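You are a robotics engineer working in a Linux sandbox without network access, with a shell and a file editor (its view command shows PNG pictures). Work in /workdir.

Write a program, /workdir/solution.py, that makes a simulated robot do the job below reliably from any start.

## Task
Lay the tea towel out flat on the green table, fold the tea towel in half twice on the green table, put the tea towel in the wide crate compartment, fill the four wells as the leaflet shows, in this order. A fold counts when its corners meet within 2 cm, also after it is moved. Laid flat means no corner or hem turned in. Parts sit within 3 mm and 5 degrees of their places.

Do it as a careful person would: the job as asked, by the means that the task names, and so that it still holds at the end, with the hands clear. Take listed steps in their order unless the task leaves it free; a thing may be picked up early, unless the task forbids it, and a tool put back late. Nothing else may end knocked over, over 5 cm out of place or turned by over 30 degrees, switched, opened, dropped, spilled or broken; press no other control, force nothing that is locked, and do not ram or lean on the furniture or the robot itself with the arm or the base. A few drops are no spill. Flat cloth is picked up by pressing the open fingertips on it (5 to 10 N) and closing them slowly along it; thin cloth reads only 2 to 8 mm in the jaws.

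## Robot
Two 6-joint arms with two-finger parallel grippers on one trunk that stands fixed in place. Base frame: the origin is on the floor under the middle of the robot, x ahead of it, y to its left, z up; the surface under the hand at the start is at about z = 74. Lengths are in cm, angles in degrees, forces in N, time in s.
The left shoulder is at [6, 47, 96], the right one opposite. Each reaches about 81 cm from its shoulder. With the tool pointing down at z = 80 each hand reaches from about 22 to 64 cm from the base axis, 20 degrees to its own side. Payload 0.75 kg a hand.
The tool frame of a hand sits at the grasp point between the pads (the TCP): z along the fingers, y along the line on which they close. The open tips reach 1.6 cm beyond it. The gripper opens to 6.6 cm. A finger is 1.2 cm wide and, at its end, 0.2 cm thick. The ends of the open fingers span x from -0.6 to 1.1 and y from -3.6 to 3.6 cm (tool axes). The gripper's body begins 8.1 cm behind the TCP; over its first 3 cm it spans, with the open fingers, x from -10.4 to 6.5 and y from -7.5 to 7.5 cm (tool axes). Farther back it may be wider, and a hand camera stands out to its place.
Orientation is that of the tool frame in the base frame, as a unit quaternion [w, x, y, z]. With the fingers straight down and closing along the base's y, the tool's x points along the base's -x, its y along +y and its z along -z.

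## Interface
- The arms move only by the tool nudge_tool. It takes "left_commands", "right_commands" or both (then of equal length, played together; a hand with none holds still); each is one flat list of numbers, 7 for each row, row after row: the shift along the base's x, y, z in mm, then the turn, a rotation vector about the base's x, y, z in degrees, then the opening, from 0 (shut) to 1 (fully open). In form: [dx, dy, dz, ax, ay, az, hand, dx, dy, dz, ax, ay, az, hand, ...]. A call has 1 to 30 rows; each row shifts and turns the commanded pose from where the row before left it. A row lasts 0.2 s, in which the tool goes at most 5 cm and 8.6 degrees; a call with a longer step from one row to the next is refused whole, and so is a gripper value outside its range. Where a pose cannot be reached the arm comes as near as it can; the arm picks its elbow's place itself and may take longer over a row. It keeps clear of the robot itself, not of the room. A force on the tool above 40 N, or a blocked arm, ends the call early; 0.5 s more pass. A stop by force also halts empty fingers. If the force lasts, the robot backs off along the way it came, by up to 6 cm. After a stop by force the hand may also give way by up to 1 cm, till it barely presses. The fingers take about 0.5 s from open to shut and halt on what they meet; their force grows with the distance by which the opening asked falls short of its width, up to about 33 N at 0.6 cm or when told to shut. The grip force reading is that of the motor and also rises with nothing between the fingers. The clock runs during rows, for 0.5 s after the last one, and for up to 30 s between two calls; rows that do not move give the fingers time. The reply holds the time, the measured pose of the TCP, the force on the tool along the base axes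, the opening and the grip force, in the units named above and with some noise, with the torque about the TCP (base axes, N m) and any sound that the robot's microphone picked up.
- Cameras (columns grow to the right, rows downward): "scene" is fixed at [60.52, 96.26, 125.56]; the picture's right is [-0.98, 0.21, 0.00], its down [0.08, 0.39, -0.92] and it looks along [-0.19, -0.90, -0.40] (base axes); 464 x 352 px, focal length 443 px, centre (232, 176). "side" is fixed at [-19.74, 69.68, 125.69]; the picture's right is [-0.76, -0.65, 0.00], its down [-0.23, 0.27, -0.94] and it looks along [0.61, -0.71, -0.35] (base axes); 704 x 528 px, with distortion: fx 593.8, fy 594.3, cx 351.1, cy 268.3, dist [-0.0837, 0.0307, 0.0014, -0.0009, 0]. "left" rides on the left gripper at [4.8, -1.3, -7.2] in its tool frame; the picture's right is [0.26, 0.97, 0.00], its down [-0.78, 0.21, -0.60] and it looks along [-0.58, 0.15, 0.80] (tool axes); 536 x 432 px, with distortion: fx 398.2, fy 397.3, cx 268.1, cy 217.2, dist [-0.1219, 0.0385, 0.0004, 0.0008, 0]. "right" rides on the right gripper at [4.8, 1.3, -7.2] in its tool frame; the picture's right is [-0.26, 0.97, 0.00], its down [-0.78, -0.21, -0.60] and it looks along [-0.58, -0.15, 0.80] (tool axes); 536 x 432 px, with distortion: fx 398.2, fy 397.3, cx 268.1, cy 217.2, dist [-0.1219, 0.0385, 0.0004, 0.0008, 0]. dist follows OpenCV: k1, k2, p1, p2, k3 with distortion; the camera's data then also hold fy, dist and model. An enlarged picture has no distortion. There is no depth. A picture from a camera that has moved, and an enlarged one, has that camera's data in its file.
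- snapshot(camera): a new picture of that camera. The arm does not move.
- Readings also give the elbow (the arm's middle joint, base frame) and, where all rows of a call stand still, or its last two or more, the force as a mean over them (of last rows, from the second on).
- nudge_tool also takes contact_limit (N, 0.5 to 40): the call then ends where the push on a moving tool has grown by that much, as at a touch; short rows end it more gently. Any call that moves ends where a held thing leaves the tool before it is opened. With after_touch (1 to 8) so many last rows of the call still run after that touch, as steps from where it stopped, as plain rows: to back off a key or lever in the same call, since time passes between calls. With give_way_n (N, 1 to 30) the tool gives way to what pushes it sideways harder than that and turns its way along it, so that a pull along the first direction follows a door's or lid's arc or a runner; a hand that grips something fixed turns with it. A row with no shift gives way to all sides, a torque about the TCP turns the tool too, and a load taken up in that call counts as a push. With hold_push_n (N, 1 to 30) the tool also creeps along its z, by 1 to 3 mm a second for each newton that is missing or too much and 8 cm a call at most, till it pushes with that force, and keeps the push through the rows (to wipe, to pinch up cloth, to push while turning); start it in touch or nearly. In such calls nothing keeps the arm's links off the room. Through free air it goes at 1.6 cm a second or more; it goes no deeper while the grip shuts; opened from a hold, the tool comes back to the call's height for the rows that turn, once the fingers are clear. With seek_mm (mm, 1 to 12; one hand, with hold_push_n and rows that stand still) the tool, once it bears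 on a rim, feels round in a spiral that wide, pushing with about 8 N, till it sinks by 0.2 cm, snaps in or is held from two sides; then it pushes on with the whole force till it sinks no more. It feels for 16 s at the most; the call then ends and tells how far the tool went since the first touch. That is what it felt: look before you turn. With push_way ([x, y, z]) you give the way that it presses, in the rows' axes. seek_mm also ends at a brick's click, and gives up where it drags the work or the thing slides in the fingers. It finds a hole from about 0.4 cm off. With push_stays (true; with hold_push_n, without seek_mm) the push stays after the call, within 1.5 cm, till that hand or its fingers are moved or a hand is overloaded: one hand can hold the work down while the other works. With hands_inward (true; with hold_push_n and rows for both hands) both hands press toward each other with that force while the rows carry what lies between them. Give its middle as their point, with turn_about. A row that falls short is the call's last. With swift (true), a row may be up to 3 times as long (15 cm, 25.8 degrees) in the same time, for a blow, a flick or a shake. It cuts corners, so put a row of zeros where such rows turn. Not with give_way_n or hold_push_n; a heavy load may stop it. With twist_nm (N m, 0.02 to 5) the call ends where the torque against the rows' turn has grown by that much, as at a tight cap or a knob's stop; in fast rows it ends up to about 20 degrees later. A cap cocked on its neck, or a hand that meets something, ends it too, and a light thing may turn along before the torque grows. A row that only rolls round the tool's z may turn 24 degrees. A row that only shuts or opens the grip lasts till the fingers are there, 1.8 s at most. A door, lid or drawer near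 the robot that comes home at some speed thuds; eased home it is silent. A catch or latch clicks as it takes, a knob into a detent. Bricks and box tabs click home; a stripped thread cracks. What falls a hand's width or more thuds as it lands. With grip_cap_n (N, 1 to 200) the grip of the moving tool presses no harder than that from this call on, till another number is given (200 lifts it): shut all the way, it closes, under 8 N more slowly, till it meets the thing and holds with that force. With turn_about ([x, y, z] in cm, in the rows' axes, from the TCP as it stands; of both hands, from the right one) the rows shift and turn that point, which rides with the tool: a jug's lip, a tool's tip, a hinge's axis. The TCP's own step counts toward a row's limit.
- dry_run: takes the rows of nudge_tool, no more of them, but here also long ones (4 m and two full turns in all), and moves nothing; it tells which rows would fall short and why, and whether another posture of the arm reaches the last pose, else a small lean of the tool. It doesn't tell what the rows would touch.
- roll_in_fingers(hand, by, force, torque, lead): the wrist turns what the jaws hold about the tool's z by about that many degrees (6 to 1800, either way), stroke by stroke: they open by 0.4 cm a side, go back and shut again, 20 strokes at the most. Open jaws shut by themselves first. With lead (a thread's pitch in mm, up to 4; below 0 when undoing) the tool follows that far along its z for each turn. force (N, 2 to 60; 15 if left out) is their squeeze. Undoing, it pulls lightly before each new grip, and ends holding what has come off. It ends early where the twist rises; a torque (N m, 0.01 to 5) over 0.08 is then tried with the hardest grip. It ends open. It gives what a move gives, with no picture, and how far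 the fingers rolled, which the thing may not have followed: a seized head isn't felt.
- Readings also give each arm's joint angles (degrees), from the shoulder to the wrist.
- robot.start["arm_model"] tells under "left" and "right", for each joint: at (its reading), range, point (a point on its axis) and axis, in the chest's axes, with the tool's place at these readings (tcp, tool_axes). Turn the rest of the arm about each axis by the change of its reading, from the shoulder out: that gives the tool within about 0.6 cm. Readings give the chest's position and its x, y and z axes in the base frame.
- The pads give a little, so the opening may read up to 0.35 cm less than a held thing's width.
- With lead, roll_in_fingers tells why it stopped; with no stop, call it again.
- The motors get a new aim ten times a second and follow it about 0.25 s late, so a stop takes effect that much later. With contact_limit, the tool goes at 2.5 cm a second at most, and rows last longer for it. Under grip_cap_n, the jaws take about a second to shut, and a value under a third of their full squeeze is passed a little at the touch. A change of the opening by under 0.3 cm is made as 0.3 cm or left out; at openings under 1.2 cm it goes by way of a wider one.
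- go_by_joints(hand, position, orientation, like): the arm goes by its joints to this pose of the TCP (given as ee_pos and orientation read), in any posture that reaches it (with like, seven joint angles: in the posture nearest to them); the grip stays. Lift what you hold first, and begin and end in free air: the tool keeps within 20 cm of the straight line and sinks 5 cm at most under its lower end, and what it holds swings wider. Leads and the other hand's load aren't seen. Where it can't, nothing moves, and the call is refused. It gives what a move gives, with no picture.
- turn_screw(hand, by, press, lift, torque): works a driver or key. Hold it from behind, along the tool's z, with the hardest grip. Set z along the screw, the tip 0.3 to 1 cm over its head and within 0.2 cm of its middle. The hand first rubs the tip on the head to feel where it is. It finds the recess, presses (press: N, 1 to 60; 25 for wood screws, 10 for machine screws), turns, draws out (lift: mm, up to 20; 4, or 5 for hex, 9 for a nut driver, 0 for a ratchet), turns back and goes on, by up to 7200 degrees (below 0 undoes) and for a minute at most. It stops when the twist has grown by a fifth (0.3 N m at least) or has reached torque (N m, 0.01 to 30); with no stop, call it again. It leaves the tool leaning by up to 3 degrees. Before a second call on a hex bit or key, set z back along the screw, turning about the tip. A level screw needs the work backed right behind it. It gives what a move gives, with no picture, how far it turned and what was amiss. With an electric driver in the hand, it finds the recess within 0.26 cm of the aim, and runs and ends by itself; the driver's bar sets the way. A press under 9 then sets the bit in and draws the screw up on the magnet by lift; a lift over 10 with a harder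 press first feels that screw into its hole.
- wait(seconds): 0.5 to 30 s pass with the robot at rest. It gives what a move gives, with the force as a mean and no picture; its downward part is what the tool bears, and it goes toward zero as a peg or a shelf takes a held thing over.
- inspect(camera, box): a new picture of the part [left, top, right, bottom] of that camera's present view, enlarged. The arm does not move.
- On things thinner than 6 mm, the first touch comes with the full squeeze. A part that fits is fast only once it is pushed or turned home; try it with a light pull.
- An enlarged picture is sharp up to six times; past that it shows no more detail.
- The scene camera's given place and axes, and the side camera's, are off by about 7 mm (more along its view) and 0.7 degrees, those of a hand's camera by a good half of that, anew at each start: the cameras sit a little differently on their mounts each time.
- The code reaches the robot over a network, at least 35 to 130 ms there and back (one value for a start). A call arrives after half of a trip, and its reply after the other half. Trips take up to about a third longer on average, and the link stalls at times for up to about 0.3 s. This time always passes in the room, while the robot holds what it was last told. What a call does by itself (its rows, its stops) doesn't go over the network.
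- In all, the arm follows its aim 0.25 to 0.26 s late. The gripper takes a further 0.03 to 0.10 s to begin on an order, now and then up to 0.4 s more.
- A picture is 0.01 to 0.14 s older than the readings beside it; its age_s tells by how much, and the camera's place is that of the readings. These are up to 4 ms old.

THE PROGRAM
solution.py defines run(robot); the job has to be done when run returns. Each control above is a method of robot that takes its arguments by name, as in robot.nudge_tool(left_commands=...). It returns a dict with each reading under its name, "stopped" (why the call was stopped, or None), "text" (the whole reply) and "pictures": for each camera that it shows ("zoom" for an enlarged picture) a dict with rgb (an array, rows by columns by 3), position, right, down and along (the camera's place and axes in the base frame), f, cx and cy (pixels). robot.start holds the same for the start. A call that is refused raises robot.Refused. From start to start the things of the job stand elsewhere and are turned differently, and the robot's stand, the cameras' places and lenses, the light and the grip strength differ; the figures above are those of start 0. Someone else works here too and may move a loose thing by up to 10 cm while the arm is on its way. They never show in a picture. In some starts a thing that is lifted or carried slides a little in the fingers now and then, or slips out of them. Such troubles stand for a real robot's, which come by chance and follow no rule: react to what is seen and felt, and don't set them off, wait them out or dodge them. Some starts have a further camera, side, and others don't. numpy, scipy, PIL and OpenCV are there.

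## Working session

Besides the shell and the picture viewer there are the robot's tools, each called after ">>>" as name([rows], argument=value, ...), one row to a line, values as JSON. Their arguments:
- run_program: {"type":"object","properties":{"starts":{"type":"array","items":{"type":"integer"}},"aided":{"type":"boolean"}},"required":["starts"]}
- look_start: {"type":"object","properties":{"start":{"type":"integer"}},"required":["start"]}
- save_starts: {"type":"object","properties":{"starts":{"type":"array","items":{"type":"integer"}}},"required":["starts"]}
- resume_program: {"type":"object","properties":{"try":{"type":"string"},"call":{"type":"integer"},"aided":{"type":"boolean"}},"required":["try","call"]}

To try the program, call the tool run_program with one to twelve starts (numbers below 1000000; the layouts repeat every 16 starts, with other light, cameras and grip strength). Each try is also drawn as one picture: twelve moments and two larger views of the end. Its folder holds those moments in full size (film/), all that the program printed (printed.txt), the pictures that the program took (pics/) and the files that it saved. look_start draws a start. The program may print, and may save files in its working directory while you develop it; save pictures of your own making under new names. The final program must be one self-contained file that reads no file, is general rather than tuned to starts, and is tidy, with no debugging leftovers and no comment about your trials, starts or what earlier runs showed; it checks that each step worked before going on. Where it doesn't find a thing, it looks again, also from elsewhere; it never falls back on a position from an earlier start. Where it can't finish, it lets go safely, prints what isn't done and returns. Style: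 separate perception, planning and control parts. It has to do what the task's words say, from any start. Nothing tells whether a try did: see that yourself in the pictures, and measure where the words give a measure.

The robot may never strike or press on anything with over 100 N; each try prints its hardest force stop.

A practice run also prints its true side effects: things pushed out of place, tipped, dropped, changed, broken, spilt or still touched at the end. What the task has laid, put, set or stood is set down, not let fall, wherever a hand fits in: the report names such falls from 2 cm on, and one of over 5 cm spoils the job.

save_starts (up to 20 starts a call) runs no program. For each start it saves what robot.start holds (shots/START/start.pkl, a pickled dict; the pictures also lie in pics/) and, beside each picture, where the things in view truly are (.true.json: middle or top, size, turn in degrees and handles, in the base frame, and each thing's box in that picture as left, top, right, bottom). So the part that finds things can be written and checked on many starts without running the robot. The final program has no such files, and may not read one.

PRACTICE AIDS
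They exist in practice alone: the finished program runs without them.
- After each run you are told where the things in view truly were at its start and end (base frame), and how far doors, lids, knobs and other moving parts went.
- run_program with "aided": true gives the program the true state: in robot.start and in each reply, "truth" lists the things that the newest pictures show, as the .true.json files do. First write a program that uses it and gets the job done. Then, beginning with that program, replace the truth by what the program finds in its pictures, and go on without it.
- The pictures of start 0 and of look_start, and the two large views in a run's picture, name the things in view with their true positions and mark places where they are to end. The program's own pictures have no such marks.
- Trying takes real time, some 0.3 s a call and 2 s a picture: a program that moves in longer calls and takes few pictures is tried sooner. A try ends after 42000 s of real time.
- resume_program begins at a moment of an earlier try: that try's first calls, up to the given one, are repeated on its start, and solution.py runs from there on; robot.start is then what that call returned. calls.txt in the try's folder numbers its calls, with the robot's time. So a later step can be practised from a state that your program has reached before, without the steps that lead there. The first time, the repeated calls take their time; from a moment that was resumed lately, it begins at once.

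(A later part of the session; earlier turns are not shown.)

```bash
cd /workdir; cat src/b_view.py src/f_plan.py dev/devkit.py dev/build.sh; cat dev/tools.py
```

```text
# ======================================================================================
# Perception: pictures and self-calibration
# ======================================================================================

def sample(image, uv):
    """Bilinear values of a float image at the pixels uv."""
    return ndimage.map_coordinates(image, [uv[..., 1], uv[..., 0]], order=1, mode="nearest")


def disc(radius):
    return cv2.getStructuringElement(cv2.MORPH_ELLIPSE, (2 * radius + 1, 2 * radius + 1))


def grown(mask, radius):
    return cv2.dilate(mask.astype(np.uint8), disc(radius)) > 0


def shrunk(mask, radius):
    return cv2.erode(mask.astype(np.uint8), disc(radius)) > 0


class View:
    """A hand camera's picture; its place follows the arm's latest calibration."""

    def __init__(self, picture, arm, q, opening):
        self.arm, self.q, self.opening = arm, q, opening
        self.rgb = np.ascontiguousarray(picture["rgb"], np.uint8)
        self.size = np.array(self.rgb.shape[1::-1])
        self.focal = np.array([picture["f"], picture.get("fy", picture["f"])])
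        self.centre = np.array([picture["cx"], picture["cy"]])
        self.dist = np.array(picture.get("dist", np.zeros(5)), float)
        tool = arm.forward(q)
        axes = Rotation.from_matrix(np.array([picture[k] for k in ("right", "down", "along")]).T).as_matrix()
        self.mount = Pose(tool.R.T @ (picture["position"] - tool.p), tool.R.T @ axes)
        self.cached = (None, None)

    def camera_with(self, errors):
        tool = self.arm.forward(self.q + self.arm.offset(self.q, errors))
        return Pose(tool.p + tool.R @ (self.mount.p + errors[9:12]), tool.R @ turn_matrix(errors[6:9]) @ self.mount.R)

    @property
    def camera(self):
        if self.cached[0] is not self.arm.errors:
            self.cached = (self.arm.errors, self.camera_with(self.arm.errors))
        return self.cached[1]

    def project(self, points, camera=None):
        """Pixels of points; those far outside the view land far outside the picture."""
        camera = camera or self.camera
        local = (points - camera.p) @ camera.R
        xy = np.clip(local[..., :2] / np.maximum(local[..., 2:], 1e-3), -3, 3)
        x, y = xy[..., 0], xy[..., 1]
        k1, k2, p1, p2, _ = self.dist
        r2 = x * x + y * y
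        radial = 1 + k1 * r2 + k2 * r2 * r2
        bent = np.stack([x * radial + 2 * p1 * x * y + p2 * (r2 + 2 * x * x),
                         y * radial + 2 * p2 * x * y + p1 * (r2 + 2 * y * y)], -1)
        return bent * self.focal + self.centre

    def local_rays(self, uv):
        K = np.array([[self.focal[0], 0, self.centre[0]], [0, self.focal[1], self.centre[1]], [0, 0, 1]])
        xy = cv2.undistortPoints(np.asarray(uv, float).reshape(-1, 1, 2), K, self.dist).reshape(-1, 2)
        return unit(at_height(xy, 1.0))

    def on_plane(self, uv, z):
        """Where the pixels' lines of sight meet the level z."""
        rays = self.local_rays(uv) @ self.camera.R.T
        return self.camera.p + rays * ((z - self.camera.p[2]) / np.minimum(rays[:, 2], -1e-3))[:, None]

    def inside(self, uv, border=2):
        return ((uv >= border) & (uv <= self.size - 1 - border)).all(-1)

    @cached_property
    def smooth(self):
        return cv2.GaussianBlur(self.rgb.astype(np.float32), (0, 0), 0.8)

    @cached_property
    def fingers(self):
        """The pixels that the hand's own fingers hide."""
        dark = shrunk(self.smooth.max(2) < 70, 2)
        labels = cv2.connectedComponents(dark.astype(np.uint8))[1]
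        keep = [k for k in np.unique(np.r_[labels[-1], labels[150:, 0], labels[150:, -1]]) if k]
        return grown(np.isin(labels, keep), 7)

    @cached_property
    def features(self):
        """Lines of sight, descriptors and weights of the picture's keypoints."""
        sift = cv2.SIFT_create(900, contrastThreshold=0.012, enable_precise_upscale=True)
        points, descriptors = sift.detectAndCompute(cv2.cvtColor(self.rgb, cv2.COLOR_RGB2GRAY),
                                                    (~self.fingers).astype(np.uint8))
        if len(points) < 2:
            return None
        return (self.local_rays([k.pt for k in points]), np.sqrt(descriptors / descriptors.sum(1, keepdims=True)),
                1 / np.hypot(1, np.array([k.size for k in points]) / 6))


class Matches:
    """Keypoints seen in two pictures each: their lines of sight have to meet."""

    def __init__(self, views):
        self.views = [v for v in views if v.features]
        rows = []
        for (a, first), (b, second) in itertools.combinations(enumerate(self.views), 2):
            likeness = first.features[1] @ second.features[1].T
            best = likeness.argmax(1)
            gaps = np.sqrt(np.maximum(2 - 2 * np.partition(likeness, -2, axis=1)[:, -2:], 1e-9))
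            i = np.flatnonzero((likeness.argmax(0)[best] == np.arange(len(best))) & (gaps[:, 1] < 0.75 * gaps[:, 0]))
            if len(i) >= 8:
                weight = np.minimum(first.features[2][i], second.features[2][best[i]]) * min(1.0, (60 / len(i)) ** 0.5)
                rows.append(np.c_[np.tile([a, b], (len(i), 1)), first.features[0][i], second.features[0][best[i]], weight])
        table = np.vstack(rows) if rows else np.zeros((0, 9))
        self.first, self.second = table[:, :2].T.astype(int)
        self.rays, self.weight = (table[:, 2:5], table[:, 5:8]), table[:, 8]

    def misses(self, cameras):
        """By how many pixels each pair of lines of sight misses."""
        p, R = (np.array(part) for part in zip(*(cameras[v] for v in self.views)))
        a = np.einsum("nij,nj->ni", R[self.first], self.rays[0])
        b = np.einsum("nij,nj->ni", R[self.second], self.rays[1])
        base = p[self.second] - p[self.first]
        spread = np.sqrt((np.cross(a, base) ** 2).sum(1) + (np.cross(b, base) ** 2).sum(1) + 1e-9)
        return (np.cross(a, b) * base).sum(1) / spread * 400


def robust_step(residuals, x, scale, spread, mean=0.0):
    """One Gauss-Newton step on residuals(x) -> (misses, weights), with a prior on x."""
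    r, weight = residuals(x)
    J = np.array([(residuals(x + 1e-3 * e)[0] - r) / 1e-3 for e in np.eye(len(x))]).T
    W = (weight / scale / (1 + (r / scale) ** 2)) ** 2
    information = J.T @ (J * W[:, None]) + np.diag(1 / spread ** 2)
    return x - np.linalg.solve(information, J.T @ (W * r) + (x - mean) / spread ** 2), information


def calibrate_by_features(arms, matches):
    """Set the arms' errors so that the matches fit; returns the share that does."""
    def residuals(x):
        errors = dict(zip(HANDS, np.split(x, 2)))
        return matches.misses({v: v.camera_with(errors[v.arm.hand]) for v in matches.views}), matches.weight / 2

    x = np.concatenate([arms[h].errors for h in HANDS])
    for scale in np.repeat([20, 8, 3, 1.2, 0.6], 3):
        x = robust_step(residuals, x, scale, np.tile(Arm.ERROR_SPREAD, 2))[0]
    for hand, errors in zip(HANDS, np.split(x, 2)):
        arms[hand].errors = errors
    return np.mean(abs(residuals(x)[0]) < 1.2)


# ======================================================================================
# Planning
# ======================================================================================

CAMERA_PLACE = {"left": np.array([4.8, -1.3, -7.2]), "right": np.array([4.8, 1.3, -7.2])}
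# The line of sight through the middle of the gap that the open fingers leave.
CAMERA_SIGHT = {"left": unit([-0.46, 0.15, 0.89]), "right": unit([-0.46, -0.15, 0.89])}


def viewing_pose(hand, target, distance, R):
    return Pose(np.asarray(target, float) - R @ (CAMERA_SIGHT[hand] * distance + CAMERA_PLACE[hand]), R)


# Looks over the whole table from varied postures: x and y looked at, distance, yaw, pitch, roll.
SURVEY = {
    "left": [(42, 32, 46, 0, -18, 0), (62, 34, 46, 15, 4, 0), (58, 14, 46, -20, 8, -14), (48, 26, 30, -95, 0, 10),
             (38, 14, 36, -50, -22, 6), (46, -2, 40, -25, -2, -16), (48, 0, 32, -60, 8, 0), (46, -4, 44, -95, -4, 18),
             (44, -36, 60, -75, 26, 8), (62, -26, 56, -50, 30, -10)],
    "right": [(48, -6, 44, 25, 0, 16), (46, -8, 32, 45, 10, 0), (48, -8, 42, 75, 0, -6), (44, -34, 30, 80, -6, -14),
              (44, -46, 36, 50, -14, 10), (46, -44, 44, 0, -10, 0), (46, -48, 40, -40, -4, -14), (44, -46, 28, 10, 0, -14),
              (66, -42, 44, 0, 26, 0), (62, -34, 46, 10, 16, 14)],
}


def survey_poses():
    return [{h: viewing_pose(h, (x, y, TABLE_Z + 2), distance, tool_axes(*angles))
             for h, (x, y, distance, *angles) in zip(HANDS, looks)} for looks in zip(*(SURVEY[h] for h in HANDS))]


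# ---- development only
import pickle, time, os, sys, traceback
np.set_printoptions(precision=2, suppress=True, linewidth=200)
T0 = time.time(); np.set_printoptions(legacy='1.25')
class Tap:
    def __init__(s, robot):
        s.robot = robot; s.start = robot.start; s.Refused = robot.Refused; s.log = [('start', {}, robot.start)]
        s.truth = {t['name']: t for t in robot.start.get('truth', [])}; s.out = open('dev.txt', 'w'); s.t = robot.start.get('t', 0); s.n = 0
    def say(s, *a):
        print('[%d %.0fs %.0fr]' % (s.n, s.t, time.time() - T0), *a, file=s.out, flush=True)
    def __getattr__(s, name):
        def call(**kw):
            r = getattr(s.robot, name)(**kw); s.n += 1
            s.log.append((name, kw, r)); s.t = r.get('t', s.t)
            for t in r.get('truth', []): s.truth[t['name']] = t
            odd = [(k + ': ' + str(r[k]))[:130] for k in r if not k.startswith(('left_', 'right_', 'chest', 'left joints', 'right joints', 'stops so', 'stopped in')) and k not in ('t', 'text', 'pictures', 'truth', 'taken', 'head pan, tilt') and r[k] is not None]
            if odd and name != 'inspect': s.say('NOTE', name, odd)
            return r
        return call
    def save(s):
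        pickle.dump(s.log, open('log.pkl', 'wb'))
def report(g, tag=''):
    for h in HANDS:
        a, b = g.pose(h), g.target(h)
        g.robot.say(tag, h[0], a.p, 'err', a.p - b.p, turn_vector(a.R @ b.R.T).round(1), 'F', g.force(h), 'op', g.opening(h), g.reading[h + '_finger_force'])
def run(robot):
    tap = Tap(robot)
    try:
        main(tap)
    except Exception:
        print(traceback.format_exc()[-600:]); tap.say(traceback.format_exc())
    tap.save()
#!/bin/bash
# usage: build.sh [extra files]; concatenates the parts into solution.py
cd /workdir; cat src/[a-y]_*.py > dev/core.py; cat dev/core.py "$@" > solution.py; python3 -m py_compile solution.py
import pickle,json,glob,numpy as np,cv2
from PIL import Image
from scipy.spatial.transform import Rotation as Rot
def truth(s):
    seen={}
    for f in sorted(glob.glob(f'/workdir/shots/{s%16}/pics/*.true.json')):
        for t in json.load(open(f))['things']: seen[t['name']]=t
    return seen
def start(s): return pickle.load(open(f'/workdir/shots/{s}/start.pkl','rb'))
def camR(p): return np.array([p['right'],p['down'],p['along']]).T
def proj(p,X,R=None,c=None):
    R=camR(p) if R is None else R; c=p['position'] if c is None else c
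    Y=(np.asarray(X,float)-c)@R; x=Y[...,0]/Y[...,2]; y=Y[...,1]/Y[...,2]
    k1,k2,p1,p2,k3=p.get('dist',[0]*5); r2=x*x+y*y; k=1+k1*r2+k2*r2*r2
    return np.stack([p['f']*(x*k+2*p1*x*y+p2*(r2+2*x*x))+p['cx'],p.get('fy',p['f'])*(y*k+p1*(r2+2*y*y)+2*p2*x*y)+p['cy']],-1)
def shape(t):
    a,b,h=np.array(t['size'])/2; n=t['name']
    th=np.linspace(0,2*np.pi,48)
    if n=='candle tin': P=[(a*np.cos(u),a*np.sin(u),z) for u in th for z in(-h,h)]
    elif 'bottle' in n: P=[(r*np.cos(u),r*np.sin(u),z) for u in th for r,z in((a,-h),(a,1.0),(1.0,h))]
    else: P=[(x,y,z) for x in(-a,a) for y in(-b,b) for z in(-h,h)]
    return Rot.from_euler('z',t['yaw'],degrees=True).apply(P)+t['centre']
def sheet(ims,cols,out,scale=1):
    ims=[np.asarray(Image.open(i).convert('RGB')) if isinstance(i,str) else i for i in ims]
    ims=[np.dstack([i]*3) if i.ndim==2 else i for i in ims]
    if scale!=1: ims=[cv2.resize(i,None,fx=scale,fy=scale,interpolation=cv2.INTER_AREA if scale<1 else cv2.INTER_CUBIC) for i in ims]
    h=max(i.shape[0] for i in ims); w=max(i.shape[1] for i in ims)
    W=np.zeros((h*((len(ims)+cols-1)//cols),w*cols,3),np.uint8)
    for k,i in enumerate(ims): W[(k//cols)*h:(k//cols)*h+i.shape[0],(k%cols)*w:(k%cols)*w+i.shape[1]]=i
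    Image.fromarray(W).save('/workdir/view/'+out)
np.set_printoptions(precision=2,suppress=True,linewidth=220)
def load(run,core,cal=None):
    """views of a run, with the call number and the truth of the moment"""
    import os
    L=pickle.load(open(f'/workdir/runs/{run}/log.pkl','rb')); st=L[0][2]
    s=int(run.split('start')[1].split('_')[0])
    if 'arm_model' not in st: st=start(s%16)
    arms={h:core.Arm(h,st) for h in core.HANDS}
    f=f'/workdir/runs/{run}/cal.pkl'
    if not os.path.exists(f): f=f'/workdir/runs/005_start{s}/cal.pkl'
    for h,e in (cal or pickle.load(open(f,'rb'))).items(): arms[h].errors=e
    out=[]; last=L[0][2]; T={}
    for i,(n,kw,r) in enumerate(L):
        if 'left_ee_pos' in r: last=r
        T=dict(T,**{t['name']:t for t in r.get('truth',[])})
        if n=='snapshot' and kw['camera'] in core.HANDS:
            h=kw['camera']; v=core.View(r['pictures'][h],arms[h],np.array(last[h+'_joint angles'])[core.Arm.JOINTS],last[h+'_opening']); v.n=i; v.truth=T; out.append(v)
    return arms,out
def rect(v,z,x0,x1,y0,y1,res=.2):
    X,Y=np.meshgrid(np.arange(x1,x0,-res),np.arange(y1,y0,-res),indexing='ij')
    u=v.project(np.dstack([X,Y,np.full_like(X,z)])).astype(np.float32)
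    return cv2.remap(v.rgb,u[...,0],u[...,1],cv2.INTER_LINEAR)
```

```bash
cd /workdir; cat dev/cl.py dev/cl2.py dev/e11.py
```

```text
def leaned(spin,toward,angle):
    return turn_matrix(np.r_[-across(unit(toward[:2])),0]*angle)@tool_axes(spin)
def upright(g,h,p,spin,least=0):
    arm=g.arms[h]; p=np.array(p,float)
    for a in range(least,100,2):
        P=Pose(p,leaned(spin,p-arm.shoulder,a))
        if arm.inverse(P,3) is not None: return P
    raise Failure('no pose %s %s %s'%(h,p,spin))
def tip_pose(xy,yaw,pitch,z=TABLE_Z):
    R=tool_axes(yaw,pitch); P=Pose(at_height(xy,z)-R@[0.25,0,TIP_REACH],R)
    return raised(P,0.6*abs(R[2,0]))
def plan_pinch(g,h,corner,out,inner=3.0,outer=1.3,swing=45,want=None,z=TABLE_Z):
    arm=g.arms[h]; best=None
    for sw in np.arange(-swing,swing+1,15):
        n=along(out+sw)
        if swing: q=corner-along(out)*2.2; b=1.556/math.cos(math.radians(45-abs(sw))); i=inner-0.6*abs(sw)/45; e=q+n*b
        else: e=corner; i=inner
        for flip in(90,-90):
            yaw=wrap(out+sw+flip)
            for pitch in sorted(range(-36,46,3),key=abs):
                P=tip_pose(e+n*(outer-i)/2,yaw,pitch,z)
                if all(arm.inverse(x,3) is not None for x in(P,raised(P,5),Pose(P.p-np.r_[n*2,0],P.R))):
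                    cost=abs(pitch)+abs(sw)*.3+abs(wrap(yaw-(heading(e-arm.shoulder[:2]) if want is None else want)))*.1
                    if best is None or cost<best[0]: best=(cost,dict(P=P,yaw=yaw,n=n,w=i+outer,at=e-n*i,corner=corner,out=out,pitch=pitch,sw=sw))
                    break
    if best is None: raise Failure('no pinch %s %s'%(h,corner))
    return best[1]
def tw(g,tag):
    g.robot.snapshot(camera='scene'); T=g.robot.truth['tea towel']
    g.robot.say(tag,'open',T['lies_open'],'top',T['top_z'],T['own_corners']); return np.array(T['own_corners'])[:,:2]
def pinch(g,G,push=7,look=True,rows=6,above=9):
    g.move({h:upright(g,h,G[h]['P'].p+[0,0,above],G[h]['yaw'],G[h].get('least',0)) for h in G},by_joints=True,widths={h:G[h]['w'] for h in G},ease=False)
    g.move({h:raised(G[h]['P'],1.2) for h in G},speed=10); g.settle(G,.25,1)
    g.move({h:raised(G[h]['P'],-.3) for h in G},speed=5,ease=False); report(g,'touch')
    tracks={}
    for h in G:
        T=g.target(h); E=Pose(T.p+G[h].get('shift',0)-UP*.02,T.R); tracks[h]=g.track(h,[raised(T,-.01),E,raised(E,-.01)],[3,rows,3])
    g.play(tracks,{h:[G[h]['w']]*3+list(np.linspace(G[h]['w'],0,rows+1)[1:]) for h in G},hold_push_n=push,push_way=[0,0,-1]); report(g,'shut'); g.robot.say(g.reading['text'][-300:] if g.robot.n<9 else '')
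    g.move({h:raised(g.target(h),2.8) for h in G},speed=6); report(g,'up')
    for h in G: g.resync(h)
    if look: [g.look(h) for h in G]
    return all(g.opening(h)>.08 for h in G)
def final_spin(G,edge0,edge1,inward1):
    beta=wrap(heading(G['n'])-edge0)
    same=(wrap(G['out']+180-edge0)>0)==(wrap(inward1-edge1)>0)
    return G['yaw']+wrap(edge1-edge0)+(0 if same else wrap(180-2*beta))
def hang_lay(g,G,edge0,span,length,y,x0,x1):
    s={'left':1,'right':-1}
    spin={h:final_spin(G[h],edge0[h],-90*s[h],-45*s[h]) for h in G}; g.robot.say('spin',spin)
    now={h:g.target(h).p for h in G}; mid=(now['left']+now['right'])/2; d=now['left']-now['right']; a0=heading(d); half=min(norm(d[:2])/2,span/2)
    top=TABLE_Z+length+2.5; path={h:[] for h in G}
    for t in np.linspace(0,1,11)[1:]:
        c=at_height(mid[:2]+(np.array([x0,y])-mid[:2])*t**2,mid[2]+(top-mid[2])*min(1,t*1.3))
        for h in G: path[h].append(upright(g,h,c+np.r_[along(a0+wrap(90-a0)*t)*(half+(span/2-half)*t)*s[h],0],G[h]['yaw']+(spin[h]-G[h]['yaw'])*t))
    g.move(path,speed=15,rest=4,by_joints=True); report(g,'hang'); tw(g,'hang'); g.robot.snapshot(camera='side') if 'side' in g.robot.start['pictures'] else 0
    g.move({h:[upright(g,h,[x0+(x1-x0)*t,y+s[h]*span/2,top+(77-top)*min(1,t*1.05)],spin[h]) for t in(.1,.2,.3,.4,.5,.6,.7,.8,.95,1)] for h in G},speed=12,by_joints=True); report(g,'laid'); tw(g,'laid')
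    release(g,G)
def release(g,G,w=3.5):
    g.jaws({h:w for h in G},3)
    g.move({h:raised(g.target(h),5) for h in G},speed=10,ease=False)
def overview(g,tag,at=(42,2)):
    g.move({h:viewing_pose(h,(at[0],at[1]+s*11,74),40,tool_axes(-s*25,-4)) for h,s in zip(HANDS,(1,-1))},by_joints=True,widths={h:6.6 for h in HANDS})
    [g.look(h) for h in HANDS]; return tw(g,tag)
def begin(robot):
    g=Rig(robot); S,cal=CALS[tuple(robot.start['left_ee_pos'])]
    for h in HANDS: g.arms[h].errors=np.array(cal[h]); g.resync(h)
    return g,S
def both(g,tag):
    if 'side' in g.robot.start['pictures']: g.robot.snapshot(camera='side')
    return tw(g,tag)
def resumed(robot,S):
    robot.start=dict(robot.start)
    if 'left_ee_pos' not in robot.start: robot.start.update(robot.wait(seconds=.5))
    print('arm_model' in robot.start,end=' ')
    robot.start.setdefault('arm_model',ARM_MODEL); robot.start.setdefault('pictures',{})
    g=Rig(robot); cal=[c for s,c in CALS.values() if s==S][0]
    for h in HANDS: g.arms[h].errors=np.array(cal[h]); g.resync(h)
    return g
def variant(g,h,e,out,inner,w,tilt=0,close=None):
    """e on the edge; inner finger that far in; tilt lowers the outer finger"""
    n=along(out if close is None else close); c=e-along(out)*inner+(n*w/2 if close is None else 0)
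    az=heading(c-g.arms[h].shoulder[:2]); yaw=min((wrap(heading(n)+f) for f in(90,-90)),key=lambda y:abs(wrap(y-az)))
    for pitch in range(0,45,3):
        P=tip_pose(c,yaw,pitch); Rt=turn_matrix(np.r_[across(n),0]*tilt); tip=at_height(c,TABLE_Z)
        P=raised(Pose(tip+Rt@(P.p-tip),Rt@P.R),abs(math.sin(math.radians(tilt)))*(w/2+.2))
        if g.arms[h].inverse(raised(P,3),2) is not None: return dict(P=P,yaw=yaw,n=n,w=w,pitch=pitch,tilt=tilt)
    raise Failure('unreachable %s'%c)
def study(g,G,press=.8,steps=(.66,.33,0),pics=True):
    g.move({h:upright(g,h,G[h]['P'].p+[0,0,5],G[h]['yaw']) for h in G},by_joints=True,widths={h:G[h]['w'] for h in G},ease=False)
    g.move({h:raised(G[h]['P'],1.2) for h in G},speed=10); g.settle(G,.25,1)
    g.move({h:raised(G[h]['P'],-press) for h in G},speed=5,ease=False); report(g,'touch')
    for k in steps:
        if pics: [g.look(h) for h in G]
        g.jaws({h:G[h]['w']*k for h in G},round(6/len(steps)),{h:raised(g.target(h),-.05-.03*G[h]['tilt']/len(steps)) for h in G})
    g.move({h:raised(G[h]['P'],1.5) for h in G},speed=3); report(g,'up'); [g.look(h) for h in G]
    g.move({h:raised(G[h]['P'],.3) for h in G},speed=8,ease=False); release(g,G,4)
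def arch(g,h,c,close,w,swing=0,want=None,z=TABLE_Z,**kw):
    least=kw.get('least',0)
    arm=g.arms[h]; best=None
    for sw in np.arange(-swing,swing+1,15):
        for flip in(90,-90):
            yaw=wrap(close+sw+flip)
            for pitch in sorted(range(least or -36,46,3),key=abs):
                P=tip_pose(c,yaw,pitch,z)
                if all(arm.inverse(x,3) is not None for x in(P,raised(P,4))):
                    cost=abs(pitch)+abs(sw)*.3+abs(wrap(yaw-(heading(c-arm.shoulder[:2]) if want is None else want)))*(.1 if want is None else 1)
                    if best is None or cost<best[0]: best=(cost,dict(P=P,yaw=yaw,n=along(close+sw),w=w,at=c,pitch=pitch,sw=sw,**kw))
                    break
    if best is None: raise Failure('no pinch %s %s'%(h,c))
    return best[1]
def corner_arch(g,h,corner,out,close=None,swing=0,w=3.2,want=None):
    best=None
    for cl in ([out+a for a in range(0,180,15)] if close is None else [close]):
        a=math.radians(cl-out-45); inset=np.array([abs(math.cos(a)),abs(math.sin(a))])*(w/2+.2)+.8
        c=corner-along(out+45)*inset[0]-along(out-45)*inset[1]
        try: G=arch(g,h,c,cl,w,0,want,corner=corner,out=out,inset=inset)
        except Failure: continue
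        cost=abs(G['pitch'])+abs(wrap(cl-out,180))*.1
        if best is None or cost<best[0]: best=(cost,G)
    if best is None: raise Failure('no pinch %s %s'%(h,corner))
    G=best[1]
    if G['n']@along(out)<0: G['n']=-G['n']
    return G
def park(g,name,to):
    t=g.robot.truth[name]; c=np.array(t['centre']); top=t['foot_top_z'][1]; arm=g.arms['left']; az=heading(c-arm.shoulder)
    yaw=az if 'tin' in name or 'bottle' in name else az+wrap(t['yaw']-az,180); z=top-(3.5 if 'bottle' in name else 1.8)
    for pitch in range(0,46,3):
        P=Pose(at_height(c,z),tool_axes(yaw,pitch)); Q=Pose(at_height(to,z+.1),tool_axes(heading(np.array(to)-arm.shoulder[:2]),pitch))
        if all(arm.inverse(raised(x,d),2) is not None for x in(P,Q) for d in(0,10)): break
    g.move({'left':raised(P,10)},by_joints=True,widths={'left':6.6 if 'tin' in name else 5.5},ease=False,speed=20); g.move({'left':P}); g.jaws({'left':0},4,grip_cap_n=15); report(g,'got '+name)
    g.move({'left':[raised(P,9),raised(Q,9),Q]},by_joints=True); g.jaws({'left':6.6},grip_cap_n=200); g.move({'left':raised(Q,9)},ease=False)
SG={'left':1,'right':-1}
def pinch_pose(k,width,z=TABLE_Z):
    s=k.get('step',0)/max(width+.2,1.5); R=turn_matrix(np.r_[across(k['n']),0]*math.degrees(math.asin(s)))@tool_axes(k['yaw'],k['pitch'])
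    c=k['spot']-k['n']*k.get('plow',0)*(k['w']-width)/2
    return Pose(at_height(c,z+(width/2+.1)*s+.6*abs(R[2,0]))-R@[.25,0,TIP_REACH],R)
def press(g,poses,push):
    """from just above onto the poses; returns how much higher each hand came to rest"""
    g.play({h:g.track(h,[P,P],[3,3]) for h,P in poses.items()},None,{h:[0,0,0,push/2,push] for h in poses})
    dz={h:float(np.clip(g.pose(h).p[2]-P.p[2],-.5,.8)) for h,P in poses.items()}; return dz
def pinch(g,G,push=7,look=False,rows=6,above=7):
    for h,k in G.items(): k.setdefault('spot',(k['P'].p+k['P'].R@[.25,0,TIP_REACH])[:2])
    z=TABLE_Z+.2
    g.move({h:upright(g,h,pinch_pose(k,k['w']).p+[0,0,above],k['yaw'],k.get('least',0)) for h,k in G.items()},by_joints=True,widths={h:G[h]['w'] for h in G},ease=False,speed=20)
    g.move({h:pinch_pose(k,k['w'],z+1.2) for h,k in G.items()},speed=10); g.settle(G,.2,2)
    dz=press(g,{h:pinch_pose(k,k['w'],z) for h,k in G.items()},push); rep(g,G,'touch')
    ws={h:list(np.linspace(k['w'],0,rows+1))+[0,0] for h,k in G.items()}
    tracks={h:g.track(h,[pinch_pose(k,max(.4,a),z+dz[h]) for a in [k['w']]+ws[h][:-1]],[1]*len(ws[h])) for h,k in G.items()}
    g.play(tracks,ws,{h:[push] for h in G}); rep(g,G,'shut')
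    g.move({h:pinch_pose(dict(k,step=0),.4,z+2.8) for h,k in G.items()},speed=7,ease=False)
    if look: [g.look(h) for h in G]
def rep(g,hands,tag):
    for h in hands:
        a,b=g.pose(h),g.target(h); g.robot.say(tag,h[0],a.p,'err',a.p-b.p,turn_vector(a.R@b.R.T).round(1),'F',g.force(h),'op',g.opening(h))
def sure(g,make,hands,look=False):
    G={}; todo=list(hands)
    for k in range(4):
        now={h:make(h,k) for h in todo}; pinch(g,now,look=look); G.update(now)
        g.robot.say('TRY',k,{h:(g.opening(h),round(now[h]['w'],1),now[h]['pitch']) for h in now})
        todo=[h for h in todo if g.opening(h)<.08]
        if not todo: return G
        [g.look(h) for h in todo]; tw(g,'retry')
    raise Failure('no grip')
def corners(g): return np.array(g.robot.truth['tea towel']['own_corners'])[:,:2]
def cpinch(g,h,i,out,k):
    c=corners(g)[i]
    if k!=2: return plan_pinch(g,h,c,out,inner=3.4+.4*k,outer=1.4)
    return corner_arch(g,h,c,out,w=5.4)
def edge(g,h,e,out,inner,w,want=None,**kw):
    G=arch(g,h,e-along(out)*(inner-w/2),out,w,0,want); G.update(inner=inner,spot=G['at'],**kw); return fit(g,h,G)
def fit(g,h,G):
    G.setdefault('spot',(G['P'].p+G['P'].R@[.25,0,TIP_REACH])[:2])
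    for pitch in sorted(range(-45,46,3),key=abs):
        k=dict(G,pitch=pitch)
        if all(g.arms[h].inverse(pinch_pose(k,w,TABLE_Z+z),1.5) is not None for w,z in((k['w'],0),(k['w'],1.5),(1,0),(.4,0))): return k
    G.update(step=0); return G
def slide(g,moves,push=4):
    def at(h,xy,dz,R=None):
        if R is None:
            az=heading(xy-g.arms[h].shoulder[:2]); R=upright(g,h,at_height(xy+along(az),80),az).R
        return Pose(at_height(xy,TABLE_Z+.4+dz+.6*abs(R[2,0]))-R@[.25,0,TIP_REACH],R)
    Rs={h:at(h,max(m,key=lambda p:norm(p-g.arms[h].shoulder[:2])),0).R for h,m in moves.items()}
    g.move({h:at(h,m[0],5,Rs[h]) for h,m in moves.items()},by_joints=True,widths={h:0 for h in moves},speed=20,ease=False)
    g.move({h:at(h,m[0],1.2,Rs[h]) for h,m in moves.items()},speed=10); g.settle(moves,.25,1)
    dz=press(g,{h:at(h,m[0],0,Rs[h]) for h,m in moves.items()},push); rep(g,moves,'stouch')
    first={h:g.pose(h).p[:2] for h in moves}; extra={h:unit(m[1]-m[0])*.3 for h,m in moves.items()}
    for k in range(2):
        g.play({h:g.track(h,[at(h,m[1]+extra[h],dz[h],Rs[h])]*2,[2 if k else 5,1]) for h,m in moves.items()},None,{h:[push] for h in moves})
        left={h:m[1]-m[0]-(g.pose(h).p[:2]-first[h]) for h,m in moves.items()}; g.robot.say('slid',left)
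        if max(map(norm,left.values()))<.25: break
        for h in moves: extra[h]=extra[h]+left[h]
    for h in moves: g.resync(h)
    g.move({h:raised(g.target(h),5) for h in moves},speed=10,ease=False)
def pair_at(g,G,c,z,angle,half,spin,lean=0):
    return {h:upright(g,h,at_height(c+along(angle)*half*SG[h],z),spin[h],int(G[h].get('least',0)*lean)) for h in G}
def go(g,poses,**kw): g.move({h:[p[h] for p in poses] for h in poses[0]},by_joints=True,**kw)
def pair_now(g):
    now={h:g.target(h).p for h in HANDS}; d=now['left']-now['right']; return (now['left']+now['right'])/2,heading(d),norm(d[:2])/2
def hoist(g,G,top,start,half,spin=None,pair=90):
    mid,a0,h0=pair_now(g); turn=wrap(pair-a0); spin=spin or {h:G[h]['yaw']+turn for h in G}; half=half or h0+.2
    at=lambda c,z,t:pair_at(g,G,c,z,a0+turn*t,h0+(half-h0)*t,{h:G[h]['yaw']+(spin[h]-G[h]['yaw'])*t for h in G},1-t)
    return at,mid
def centre_fold(g,G,length,y,sense):
    start=np.array([41-sense*13.,y]); top=75.6+length; at,mid=hoist(g,G,top,start,None); way=np.array([sense,0.]); travel=min(26,length+8)
    go(g,[at(mid[:2],mid[2]+(top+2.5-mid[2])*t,0) for t in(.5,1)]+[at(mid[:2]+(start-mid[:2])*t,top+3,t) for t in np.linspace(0,1,7)[1:]],speed=12,rest=3); both(g,'hung')
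    go(g,[at(start+way*x,z,1) for x,z in((0,top+1),(4,top-2),(travel*.55,top-length*.5),(travel-2.5,78),(travel,76.6))],speed=10); rep(g,G,'laid'); tw(g,'laid')
    end=start+way*travel; wipe(g,{h:way for h in G}); return end
def wipe(g,ways,w=3,far=3):
    g.jaws({h:w for h in ways},3)
    def on(h,d,z):
        T=g.target(h); p=T.p+np.r_[ways[h]*d,z]; p[0]=max(p[0],26); P=Pose(p,T.R)
        return P if g.arms[h].inverse(P,-3) is not None else upright(g,h,p,heading(-T.R[:,0]))
    g.move({h:[on(h,far,.3),on(h,far,3),on(h,0,8)] for h in ways},speed=10,by_joints=True,ease=False)
def flatten(g,S):
    s=SG; robot=g.robot; outs={3:(65,-105),5:(62,-108)}[S]; tw(g,'parked')
    G=sure(g,lambda h,k:cpinch(g,h,2 if h=='left' else 3,outs[h=='right'],k),HANDS)
    edge0={'left':outs[0]-135,'right':outs[1]+135}; y=-2; span=25; x0=29.5; top=120
    spin={h:final_spin(G[h],edge0[h],-90*s[h],-135*s[h]) for h in G}
    mid,a0,half=pair_now(g); half=min(half,span/2); path={h:[] for h in G}
    for t in np.linspace(0,1,11)[1:]:
        c=at_height(mid[:2]+(np.array([x0,y])-mid[:2])*t**2,mid[2]+(top-mid[2])*min(1,t*1.3))
        for h in G: path[h].append(upright(g,h,c+np.r_[along(a0+wrap(90-a0)*t)*(half+(span/2-half)*t)*s[h],0],G[h]['yaw']+(spin[h]-G[h]['yaw'])*t))
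    g.move(path,speed=18,rest=3,by_joints=True); tw(g,'hang')
    g.move({h:[upright(g,h,[x0+24*t,y+s[h]*span/2,top-21*t],spin[h]) for t in np.linspace(0,1,6)[1:]] for h in G},speed=14,by_joints=True)
    g.jaws({'right':6.6})
    g.move({'right':[raised(upright(g,'right',[52,-26,101],spin['right']),0),viewing_pose('right',(30,4,74),34,tool_axes(70,12))]},by_joints=True,speed=20); g.look('right'); C=tw(g,'let go')
    e=heading(C[0]-C[1]); R=sure(g,lambda h,k:cpinch(g,h,1,e+225,k),['right'])['right']
    G2={'left':dict(G['left'],yaw=spin['left'],n=along(heading(G['left']['n'])+spin['left']-G['left']['yaw']),out=45),'right':R}
    if G2['left']['n']@along(45)<0: G2['left']['n']=-G2['left']['n']
    hang_lay(g,G2,{'left':180,'right':e+90},40,29.5,7.5,63,28.8); C=overview(g,'lay2',(42,7.5))
    if max(abs(norm(C-np.roll(C,1,0))-[45,30.3,45,30.3]))>1.6:
        e=heading(C[2]-C[1]); G=sure(g,lambda h,k:cpinch(g,h,2 if h=='left' else 1,e+45 if h=='left' else e+135,k),HANDS)
        hang_lay(g,G,{'left':e+180,'right':e},41,29.5,7.5,63,28.8); C=overview(g,'lay3',(42,7.5))
def start_up(robot):
    g=Rig(robot); N=int(os.getcwd().split('start')[-1]); S=N%16
    for h in HANDS: g.arms[h].errors=np.array(CAL[N][h]); g.resync(h)
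    g.move({h:Pose(np.array([34,SG[h]*25,100.]),tool_axes(0)) for h in HANDS},by_joints=True,speed=20,ease=False)
    for n,to in {3:[('blue matchbox',(66,42)),('wax melt bar',(59,50)),('candle tin',(38,49))],5:[('blue matchbox',(66,38)),('wax melt bar',(48,50)),('small oil bottle',(36,50))]}[S]:
        park(g,n,to)
        if n=='candle tin':
            g.move({'left':viewing_pose('left',(44,38,74),40,tool_axes(0,-10))},by_joints=True); g.look('left')
            if norm(np.array(robot.truth[n]['centre'][:2])-to)>4: park(g,n,to)
    return g,S,(N//16)*2+(S==5)
def close_looks(g,c,dist=28):
    g.move({'left':viewing_pose('left',(c[0],c[1]+2,74),dist,tool_axes(-50,10)),'right':Pose(np.array([36,-28,100.]),tool_axes(0))},by_joints=True,widths={h:6.6 for h in HANDS},speed=20); g.look('left')
    g.move({'left':Pose(np.array([36,28,100.]),tool_axes(0)),'right':viewing_pose('right',(c[0],c[1]-2,74),dist,tool_axes(50,10))},by_joints=True,speed=20); g.look('right')
VARIANTS=[('P',1,'T1'),('Q',-1,'T1'),('P',-1,'T2'),('Q',1,'T2'),('P',1,'T3'),('Q',-1,'T3'),('Q',-1,'T1'),('P',1,'T1'),('Q',1,'T2'),('P',-1,'T2'),('Q',1,'T3'),('P',-1,'T3')]
def fold1(g,sense,short=1.0,y=5.):
    robot=g.robot
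    def make(h,k):
        C=corners(g); near,far=(C[1]+C[2])/2,(C[0]+C[3])/2; u=unit(far-near); v=unit(C[2]+C[3]-C[0]-C[1])
        return arch(g,h,(far-u*(2.5+.4*k) if h=='left' else near+u*(2.5+.4*k))+v*sense*short,heading(v),5.4,0,0)
    G=sure(g,make,HANDS); tw(g,'gripped'); robot.say('GRIP1 CALL',robot.n)
    centre_fold(g,G,19.8,y,sense); top,low=((3,2),(0,1)) if sense>0 else ((0,1),(3,2))
    for k in range(4):
        C=overview(g,'fold1',(41-sense*5,y)) if k in(0,1) else tw(g,'fold1'); gap=[C[b]-C[t] for t,b in zip(top,low)]; robot.say('GAP1',*gap)
        if max(map(norm,gap))<.5 or k==3: break
        v=unit(C[top[0]]-C[top[1]]); u=-across(v)*sense
        slide(g,{h:(C[t]+u*2-v*2*SG[h],C[b]+u*2-v*2*SG[h]) for h,t,b in zip(HANDS,top,low) if norm(C[t]-C[b])>.35})
    robot.say('FOLD1 CALL',robot.n)
def frame1(g,sense):
    C=corners(g); L,R=(C[0]+C[3])/2,(C[1]+C[2])/2; v=unit(L-R); return L,R,v,-across(v)*sense
def fold2P(g,sense,y):
    def make(h,k):
        L,R,v,u=frame1(g,sense); m=(L+R)/2
        if (h=='right')==(sense>0): return edge(g,h,m,heading(-u),3+.3*k,4.8,-90,step=.2,plow=1)
        return arch(g,h,m+u*(22.2-2),heading(v),5.4,0,0,least=20 if sense<0 else 0)
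    G=sure(g,make,HANDS,True); tw(g,'gripped2'); g.robot.say('GRIP2 CALL',g.robot.n)
    end=centre_fold(g,G,13,y,-1); return end+[5,0],np.array([-1.,0])
def fold2Q(g,sense,y):
    def make(h,k):
        L,R,v,u=frame1(g,sense); opened=(h=='left')==(sense>0); c=R if opened else R+u*22.2; o=-u if opened else u
        G=plan_pinch(g,h,c,heading(unit(o-v)),inner=3.4+.3*k,outer=1.4,swing=0); G.update(step=.2,plow=1); return fit(g,h,G)
    G=sure(g,make,HANDS,True); tw(g,'gripped2'); g.robot.say('GRIP2 CALL',g.robot.n)
    inset=3.4/2**.5; top=75.6+30.3-inset; start=np.array([26.5,y]); at,mid=hoist(g,G,top,start,11.2-inset+.3); X=np.array([1.,0]); start[0]=28
    go(g,[at(mid[:2]+(np.array([38,y])-mid[:2])*t,mid[2]+(top+2.5-mid[2])*t,0) for t in(.5,1)]+[at(np.array([38,y])+(start-[38,y])*t,top+3,t) for t in np.linspace(0,1,7)[1:]],speed=14,rest=3); both(g,'hung')
    go(g,[at(start+X*x,z,1) for x,z in((0,top+1),(4,top-2),(17,top-14),(29,79),(32.5,77))],speed=12); rep(g,G,'flat'); C=tw(g,'flipped'); [g.look(h) for h in G]
    hem=(C[0]+C[3])/2; o=hem+[inset,-11.2*sense]; g.robot.say('aim',o,'open loop',start[0]+32.5-(30.3-inset)+inset)
    far=start[0]+32.5; go(g,[at(np.array([far+(o[0]-far)*t,y+(o[1]-y)*t]),77+9*math.sin(math.pi*t)**.8,1) for t in(.1,.25,.4,.6,.8)]+[at(o+X*.5,79,1)],speed=10); [g.look(h) for h in G]
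    go(g,[at(o,76.7,1)],speed=5); rep(g,G,'laid'); tw(g,'laid')
    g.jaws({h:4 for h in G},4,{h:Pose(g.target(h).p+np.r_[unit(np.array([-1.,SG[h]]))*1.8,0],g.target(h).R) for h in G}); g.move({h:raised(g.target(h),7) for h in G},speed=10,ease=False)
    return o+[5,0],np.array([1.,0])
def transfer(g,kind,c,crease,open_right):
    h='right'; robot=g.robot; box=np.array([42,-30.5]); inner=3.5
    def make(h,k):
        C=corners(g); m=C.mean(0); yr=m[1] if open_right else m[1]-22.3
        if kind=='T3': return edge(g,h,np.array([m[0]+crease[0]*15.2,yr+11.2]),heading(crease),inner+.3*k,5.6,90*crease[0],step=.4,plow=1)
        return edge(g,h,np.array([m[0]+crease[0]*7.3,yr]),-90,inner+.3*k,5.6,0,step=.4,plow=1)
    G=sure(g,make,[h],True); C=tw(g,'gripped3'); robot.say('GRIP3 CALL',robot.n); k=G[h]; p=g.target(h).p; y0=k['yaw']; n=np.r_[k['n'],0]*np.sign(k['n']@(crease if kind=='T3' else [0,-1]))
    L=(15 if kind=='T3' else 22.5)-inner; H=76.1+L; way=np.array([0,-1.]) if kind=='T3' else np.array([1.,0]); half=10.2 if kind=='T3' else 13.3; turn=wrap(heading(way)-heading(n))
    a=box-way*(half+2); b=box+way*(half-inner-1); U=lambda xy,z,t:upright(g,h,at_height(xy,z),y0+turn*t)
    lean=lambda xy,z,d:Pose(at_height(xy,z),leaned(y0+turn,way,d))
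    q=p[:2]-n[:2]*L*.4
    g.move({h:[U(p[:2]-n[:2]*2,p[2]+6,0),U(q,H+2,0),U(q,H+6,.1),U((q+a)/2,H+6,.5),U(a,H+6,1)]},speed=10,by_joints=True,rest=3); both(g,'hang3'); g.look(h)
    g.move({h:[lean(a,H+2.5,0),lean(a+(b-a)*.25,H-1,0),lean(a+(b-a)*.7,84,5),lean(b-way*.5,79,10),lean(b,77.2,10)]},speed=8,by_joints=True); both(g,'held3'); g.look(h)
    g.jaws({h:2.6},3,{h:lean(b+way*.8,77.8,10)}); g.move({h:[lean(b+way*1.5,80,10),lean(b,88,5)]},speed=8); C=tw(g,'MOVED'); robot.say('GAP3',C-C.mean(0))
    g.move({h:viewing_pose(h,(*box,74),34,tool_axes(20,-5))},by_joints=True,widths={h:6.6}); g.look(h); both(g,'end')
def main(robot):
    g,S,K=start_up(robot); how,sense,kind=VARIANTS[K]; robot.say('variant',how,sense,kind)
    flatten(g,S); robot.say('FLAT CALL',robot.n); fold1(g,sense,y=2. if how=='P' and sense>0 else 5.)
    c,crease=(fold2P if how=='P' else fold2Q)(g,sense,-3.5 if kind=='T3' else -1); C=tw(g,'FOLD2'); robot.say('GAP2',C-C.mean(0))
    close_looks(g,c); robot.say('FOLD2 CALL',robot.n)
    transfer(g,kind,c,crease,(how=='P')==(sense>0))
```

View /workdir/start0/pics/000_side.png

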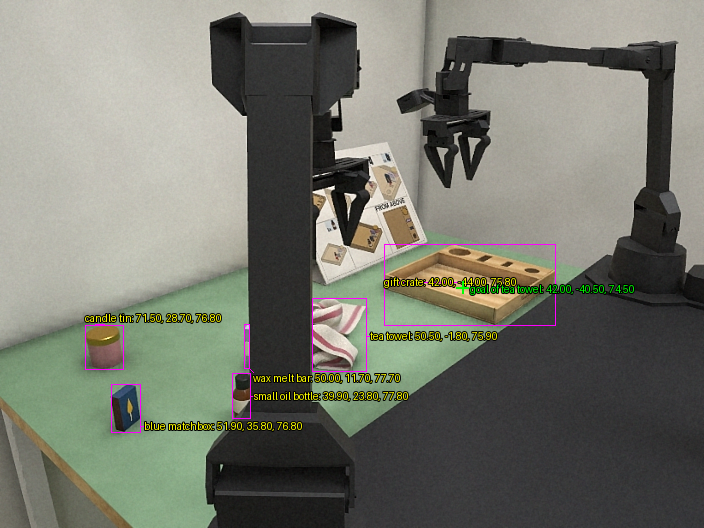

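```bash
cd /workdir; cat dev/sh.py dev/crop.py dev/show.py dev/fake.py dev/t9.py dev/t8.py; python3 dev/show.py 013 'variant|GAP|FOLD|MOVED|flipped|laid o|aim|CALL' 67 200 | head -50
```

```text
import sys
from tools import *
run=sys.argv[1]; L=pickle.load(open(f'/workdir/runs/{run}/log.pkl','rb')); cams=sys.argv[2].split(','); a,b=int(sys.argv[3]),int(sys.argv[4])
ims=[]
for i,(n,kw,r) in enumerate(L):
    if n=='snapshot' and kw['camera'] in cams and a<=i<=b:
        im=np.ascontiguousarray(r['pictures'][kw['camera']]['rgb']).copy(); cv2.putText(im,f'{i} {kw["camera"][0]}',(5,25),0,.9,(255,255,0),2); ims.append(im)
print(len(ims)); sheet(ims,int(sys.argv[5]),sys.argv[7] if len(sys.argv)>7 else 'a.png',float(sys.argv[6]))
import sys
from tools import *
# usage: crop.py out cols scale run:call:x0,y0,x1,y1 ...
ims=[]; logs={}
for a in sys.argv[4:]:
    p=a.split(':'); run=p[0]
    if run not in logs: logs[run]=pickle.load(open(f'/workdir/runs/{run}/log.pkl','rb'))
    n,kw,r=logs[run][int(p[1])]; im=np.ascontiguousarray(list(r['pictures'].values())[0]['rgb'])
    if len(p)>2: x0,y0,x1,y1=map(int,p[2].split(',')); im=im[y0:y1,x0:x1]
    k=float(sys.argv[3])/im.shape[1]; im=cv2.resize(im,None,fx=k,fy=k,interpolation=cv2.INTER_CUBIC); cv2.putText(im,run[9:]+':'+p[1],(5,25),0,.8,(255,255,0),2); ims.append(im)
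sheet(ims,int(sys.argv[2]),sys.argv[1])
import sys,re,glob
run=sys.argv[1]; pat=re.compile(sys.argv[2]); only=sys.argv[3].split(',') if len(sys.argv)>3 else None
for d in sorted(glob.glob(f'/workdir/runs/{run}_start*'),key=lambda d:int(d.split('start')[1].split('_')[0])):
    s=d.split('start')[1]
    if only and s not in only: continue
    print('==',s)
    for l in open(d+'/dev.txt').read().replace('\n ',' ').split('\n'):
        if pat.search(l): print(re.sub(r' +',' ',l.replace(', 74.1]',']').replace(', ',' '))[:int(sys.argv[4]) if len(sys.argv)>4 else 170])
"""kinematic stand-in for dry checks"""
import sys,pickle,numpy as np,importlib.util
from tools import start,truth,Rot
spec=importlib.util.spec_from_file_location('sol','/workdir/solution.py'); sol=importlib.util.module_from_spec(spec); spec.loader.exec_module(sol)
class Fake:
    Refused=RuntimeError
    def __init__(s,n):
        s.start=dict(start(n)); s.start['truth']=list(truth(n).values()); s.r=dict(s.start); s.g=sol.Rig(s); s.aim=dict(s.g.aim); s.t=0
    def nudge_tool(s,**kw):
        r=dict(s.r,stopped=None,text='',pictures={}); r.pop('arm_model',0); r.pop('truth',0)
        for h in sol.HANDS:
            rows=np.reshape(kw.get(h+'_commands',[]),(-1,7)); a=s.g.arms[h]
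            for row in rows:
                assert sol.norm(row[:3])<=50 and sol.norm(row[3:6])<=8.6 and 0<=row[6]<=1,row
                s.aim[h]=sol.Pose(s.aim[h].p+row[:3]/10,sol.turn_matrix(row[3:6])@s.aim[h].R); q=a.inverse(s.aim[h],-12)
                assert q is not None,(h,s.aim[h])
                if ((q<a.low)|(q>a.high)).any(): print('limit',h,q)
                F=a.sag(q)-a.rest_error(q,1); q=np.clip(np.array(r[h+'_joint angles'])[a.JOINTS],q+a.sag(q)-F,q+a.sag(q)+F); r[h+'_joint angles']=list(np.insert(q,2,0)); r[h+'_opening']=max(.2,row[6]*6.6)
                P=a.forward(q); r[h+'_ee_pos']=list(P.p); r[h+'_orientation']=list(np.roll(Rot.from_matrix(P.R).as_quat(),1))
            if len(rows): n=len(rows)
        s.t+=n*.2+.6; r['t']=s.t; s.r=r; return r
    def snapshot(s,camera): return dict(pictures={camera:s.start['pictures'][camera]})
from fake import *
import os
for n in(3,5,19,21,35,37,83,85):
    os.makedirs(f'/tmp/start{n}',exist_ok=True); os.chdir(f'/tmp/start{n}')
    f=Fake(n%16); sol.np.set_printoptions(precision=2)
    K=(n//16)*2+(n%16==5); how,sense,kind=sol.VARIANTS[K]; x=41+sense*13-sense*20; op=(how=='P')==(sense>0); d=3*(how=='P' and sense>0)
    def tw(g,tag):
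        T=g.robot.truth['tea towel']; C={'let go':[(36,-17),(28,12),(53,10),(53,0)],'lay2':[(58,-15),(27.7,-15),(27.7,30),(58,30)],'fold1':[(x,20-d),(x,-10-d),(x+1,-9-d),(x+1,21-d)],'flipped':[(33,10*sense-1)]*4,'FOLD2':[(45 if how=='P' else 33,(-12 if op else 10)-2.5*(kind=='T3'))]*4}.get(tag)
        if C: g.robot.truth['tea towel']=dict(T,own_corners=[list(c)+[74] for c in C])
        return np.array(g.robot.truth['tea towel']['own_corners'],float)[:,:2]
    sol.tw=tw; sol.run(f); print(n,how,sense,kind,f.t)
from tools import *
import core
from core import *
S=[0,1,2,3,4,5,8,9,12,13,14,15]
def chroma(v):
    f=v.smooth+4; c=np.log(f[...,[0,2]]/f[...,1:2])
    g=(c[...,0]<-.11)&(c[...,1]<-.08)&(f[...,1]>70)&(f[...,1]<250)
    t=np.median(c[g],0) if g.mean()>.02 else np.array([-.19,-.23])
    return c-t
ims=[]
for s in S:
    arms,V=load(f'005_start{s}',core); V=V[:20]
    hid={h:grown(np.percentile([v.smooth.max(2) for v in V if v.arm.hand==h],80,axis=0)<80,5) for h in HANDS}
    X,Y=np.meshgrid(np.arange(92,12,-.25),np.arange(62,-86,-.25),indexing='ij'); G=np.dstack([X,Y,X*0+74.1])
    free=np.zeros(X.shape); seen=np.zeros(X.shape); acc=np.zeros(X.shape+(3,)); W=np.zeros(X.shape)
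    for v in V:
        c=chroma(v); tab=(c[...,0]<.085)&(abs(c[...,1])<.11)&(c[...,0]>-.15)&(v.smooth[...,1]>45)
        u=v.project(G).astype(np.float32); rm=lambda a:cv2.remap(a.astype(np.float32),u[...,0],u[...,1],cv2.INTER_LINEAR)
        ok=rm(~hid[v.arm.hand])>.99; t=rm(tab)*ok; free+=t; seen+=ok
        d=G-v.camera.p; w=ok*(-d[...,2]/norm(d))**30+1e-12*ok; acc+=rm(v.rgb)*w[...,None]; W+=w
    im=(acc/np.maximum(W,1e-20)[...,None]); m=(free>.6); im[m]=(40,90,40); im[seen==0]=(0,0,80)
    im=im.astype(np.uint8).copy()
    for x in range(20,91,10): cv2.line(im,(0,int((92-x)*4)),(8,int((92-x)*4)),(255,255,0))
    for c in truth(s)['tea towel']['own_corners']: cv2.circle(im,(int((62-c[1])*4),int((92-c[0])*4)),3,(0,255,255))
    cv2.putText(im,str(s),(12,20),0,.7,(255,255,0),2); ims.append(im)
sheet(ims,3,'a.png')
== 67
[21 46s 119r] variant Q 1 T2
[56 113s 639r] laid open 0.97 top 77.8 [[58.8 -15.1] [29.0 -13.3 74.8] [28.8 26.8 76.5] [56.0 30.0]]
[73 151s 867r] laid open 0.99 top 76.6 [[58.3 -15.4] [29.1 -13.4 75.1] [29.0 27.4 75.3] [57.4 29.9]]
[79 159s 902r] FLAT CALL 79
[96 184s 1087r] GRIP1 CALL 96
[101 196s 1198r] laid open 0.49 top 77.4 [[35.0 21.2] [34.9 -10.3 74.9] [35.5 -12.2] [33.6 18.3]]
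[107 204s 1242r] GAP1 [1.5 2.9] [-0.7 1.9]
[118 219s 1324r] GAP1 [1.8 2.8] [-0.5 2.1]
[125 229s 1386r] GAP1 [2.1 2.6] [-0.3 2.2]
[132 237s 1443r] GAP1 [2.2 2.4] [-0.1 2.3]
[132 237s 1443r] FOLD1 CALL 132
[152 259s 1572r] GRIP2 CALL 152
[157 271s 1685r] flipped open 0.46 top 77.4 [[33.4 9.5] [62.0 8.2 76.9] [59.1 7.3 76.3] [39.5 12.4 75.1]]
[159 271s 1690r] aim [38.85 -0.25] open loop 35.008326112068524
[164 277s 1753r] laid open 0.29 top 77.1 [[33.2 9.5] [39.9 9.5 76.1] [37.2 9.1 76.1] [39.3 12.4 75.1]]
[167 281s 1781r] FOLD2 open 0.29 top 76.5 [[33.3 9.5] [38.9 10.8 75.2] [36.5 10.1 74.3] [39.4 12.4 75.1]]
[167 281s 1781r] GAP2 [[-3.73 -1.2 ] [ 1.88 0.1 ] [-0.52 -0.6 ] [ 2.38 1.7 ]]
[171 287s 1796r] FOLD2 CALL 171
[179 298s 1869r] GRIP3 CALL 179
[191 317s 2052r] MOVED open 0.26 top 77.9 [[32.3 -40.7 74.6] [31.3 -37.3 76.0] [31.4 -38.5 75.0] [30.0 -34.1 75.6]]
[191 317s 2052r] GAP3 [[ 1.05 -3.05] [ 0.05 0.35] [ 0.15 -0.85] [-1.25 3.55]]
```

```bash
cd /workdir/dev; python3 sh.py 013_start67 left,right,side 150 200 4 0.62
```

```text
16
```

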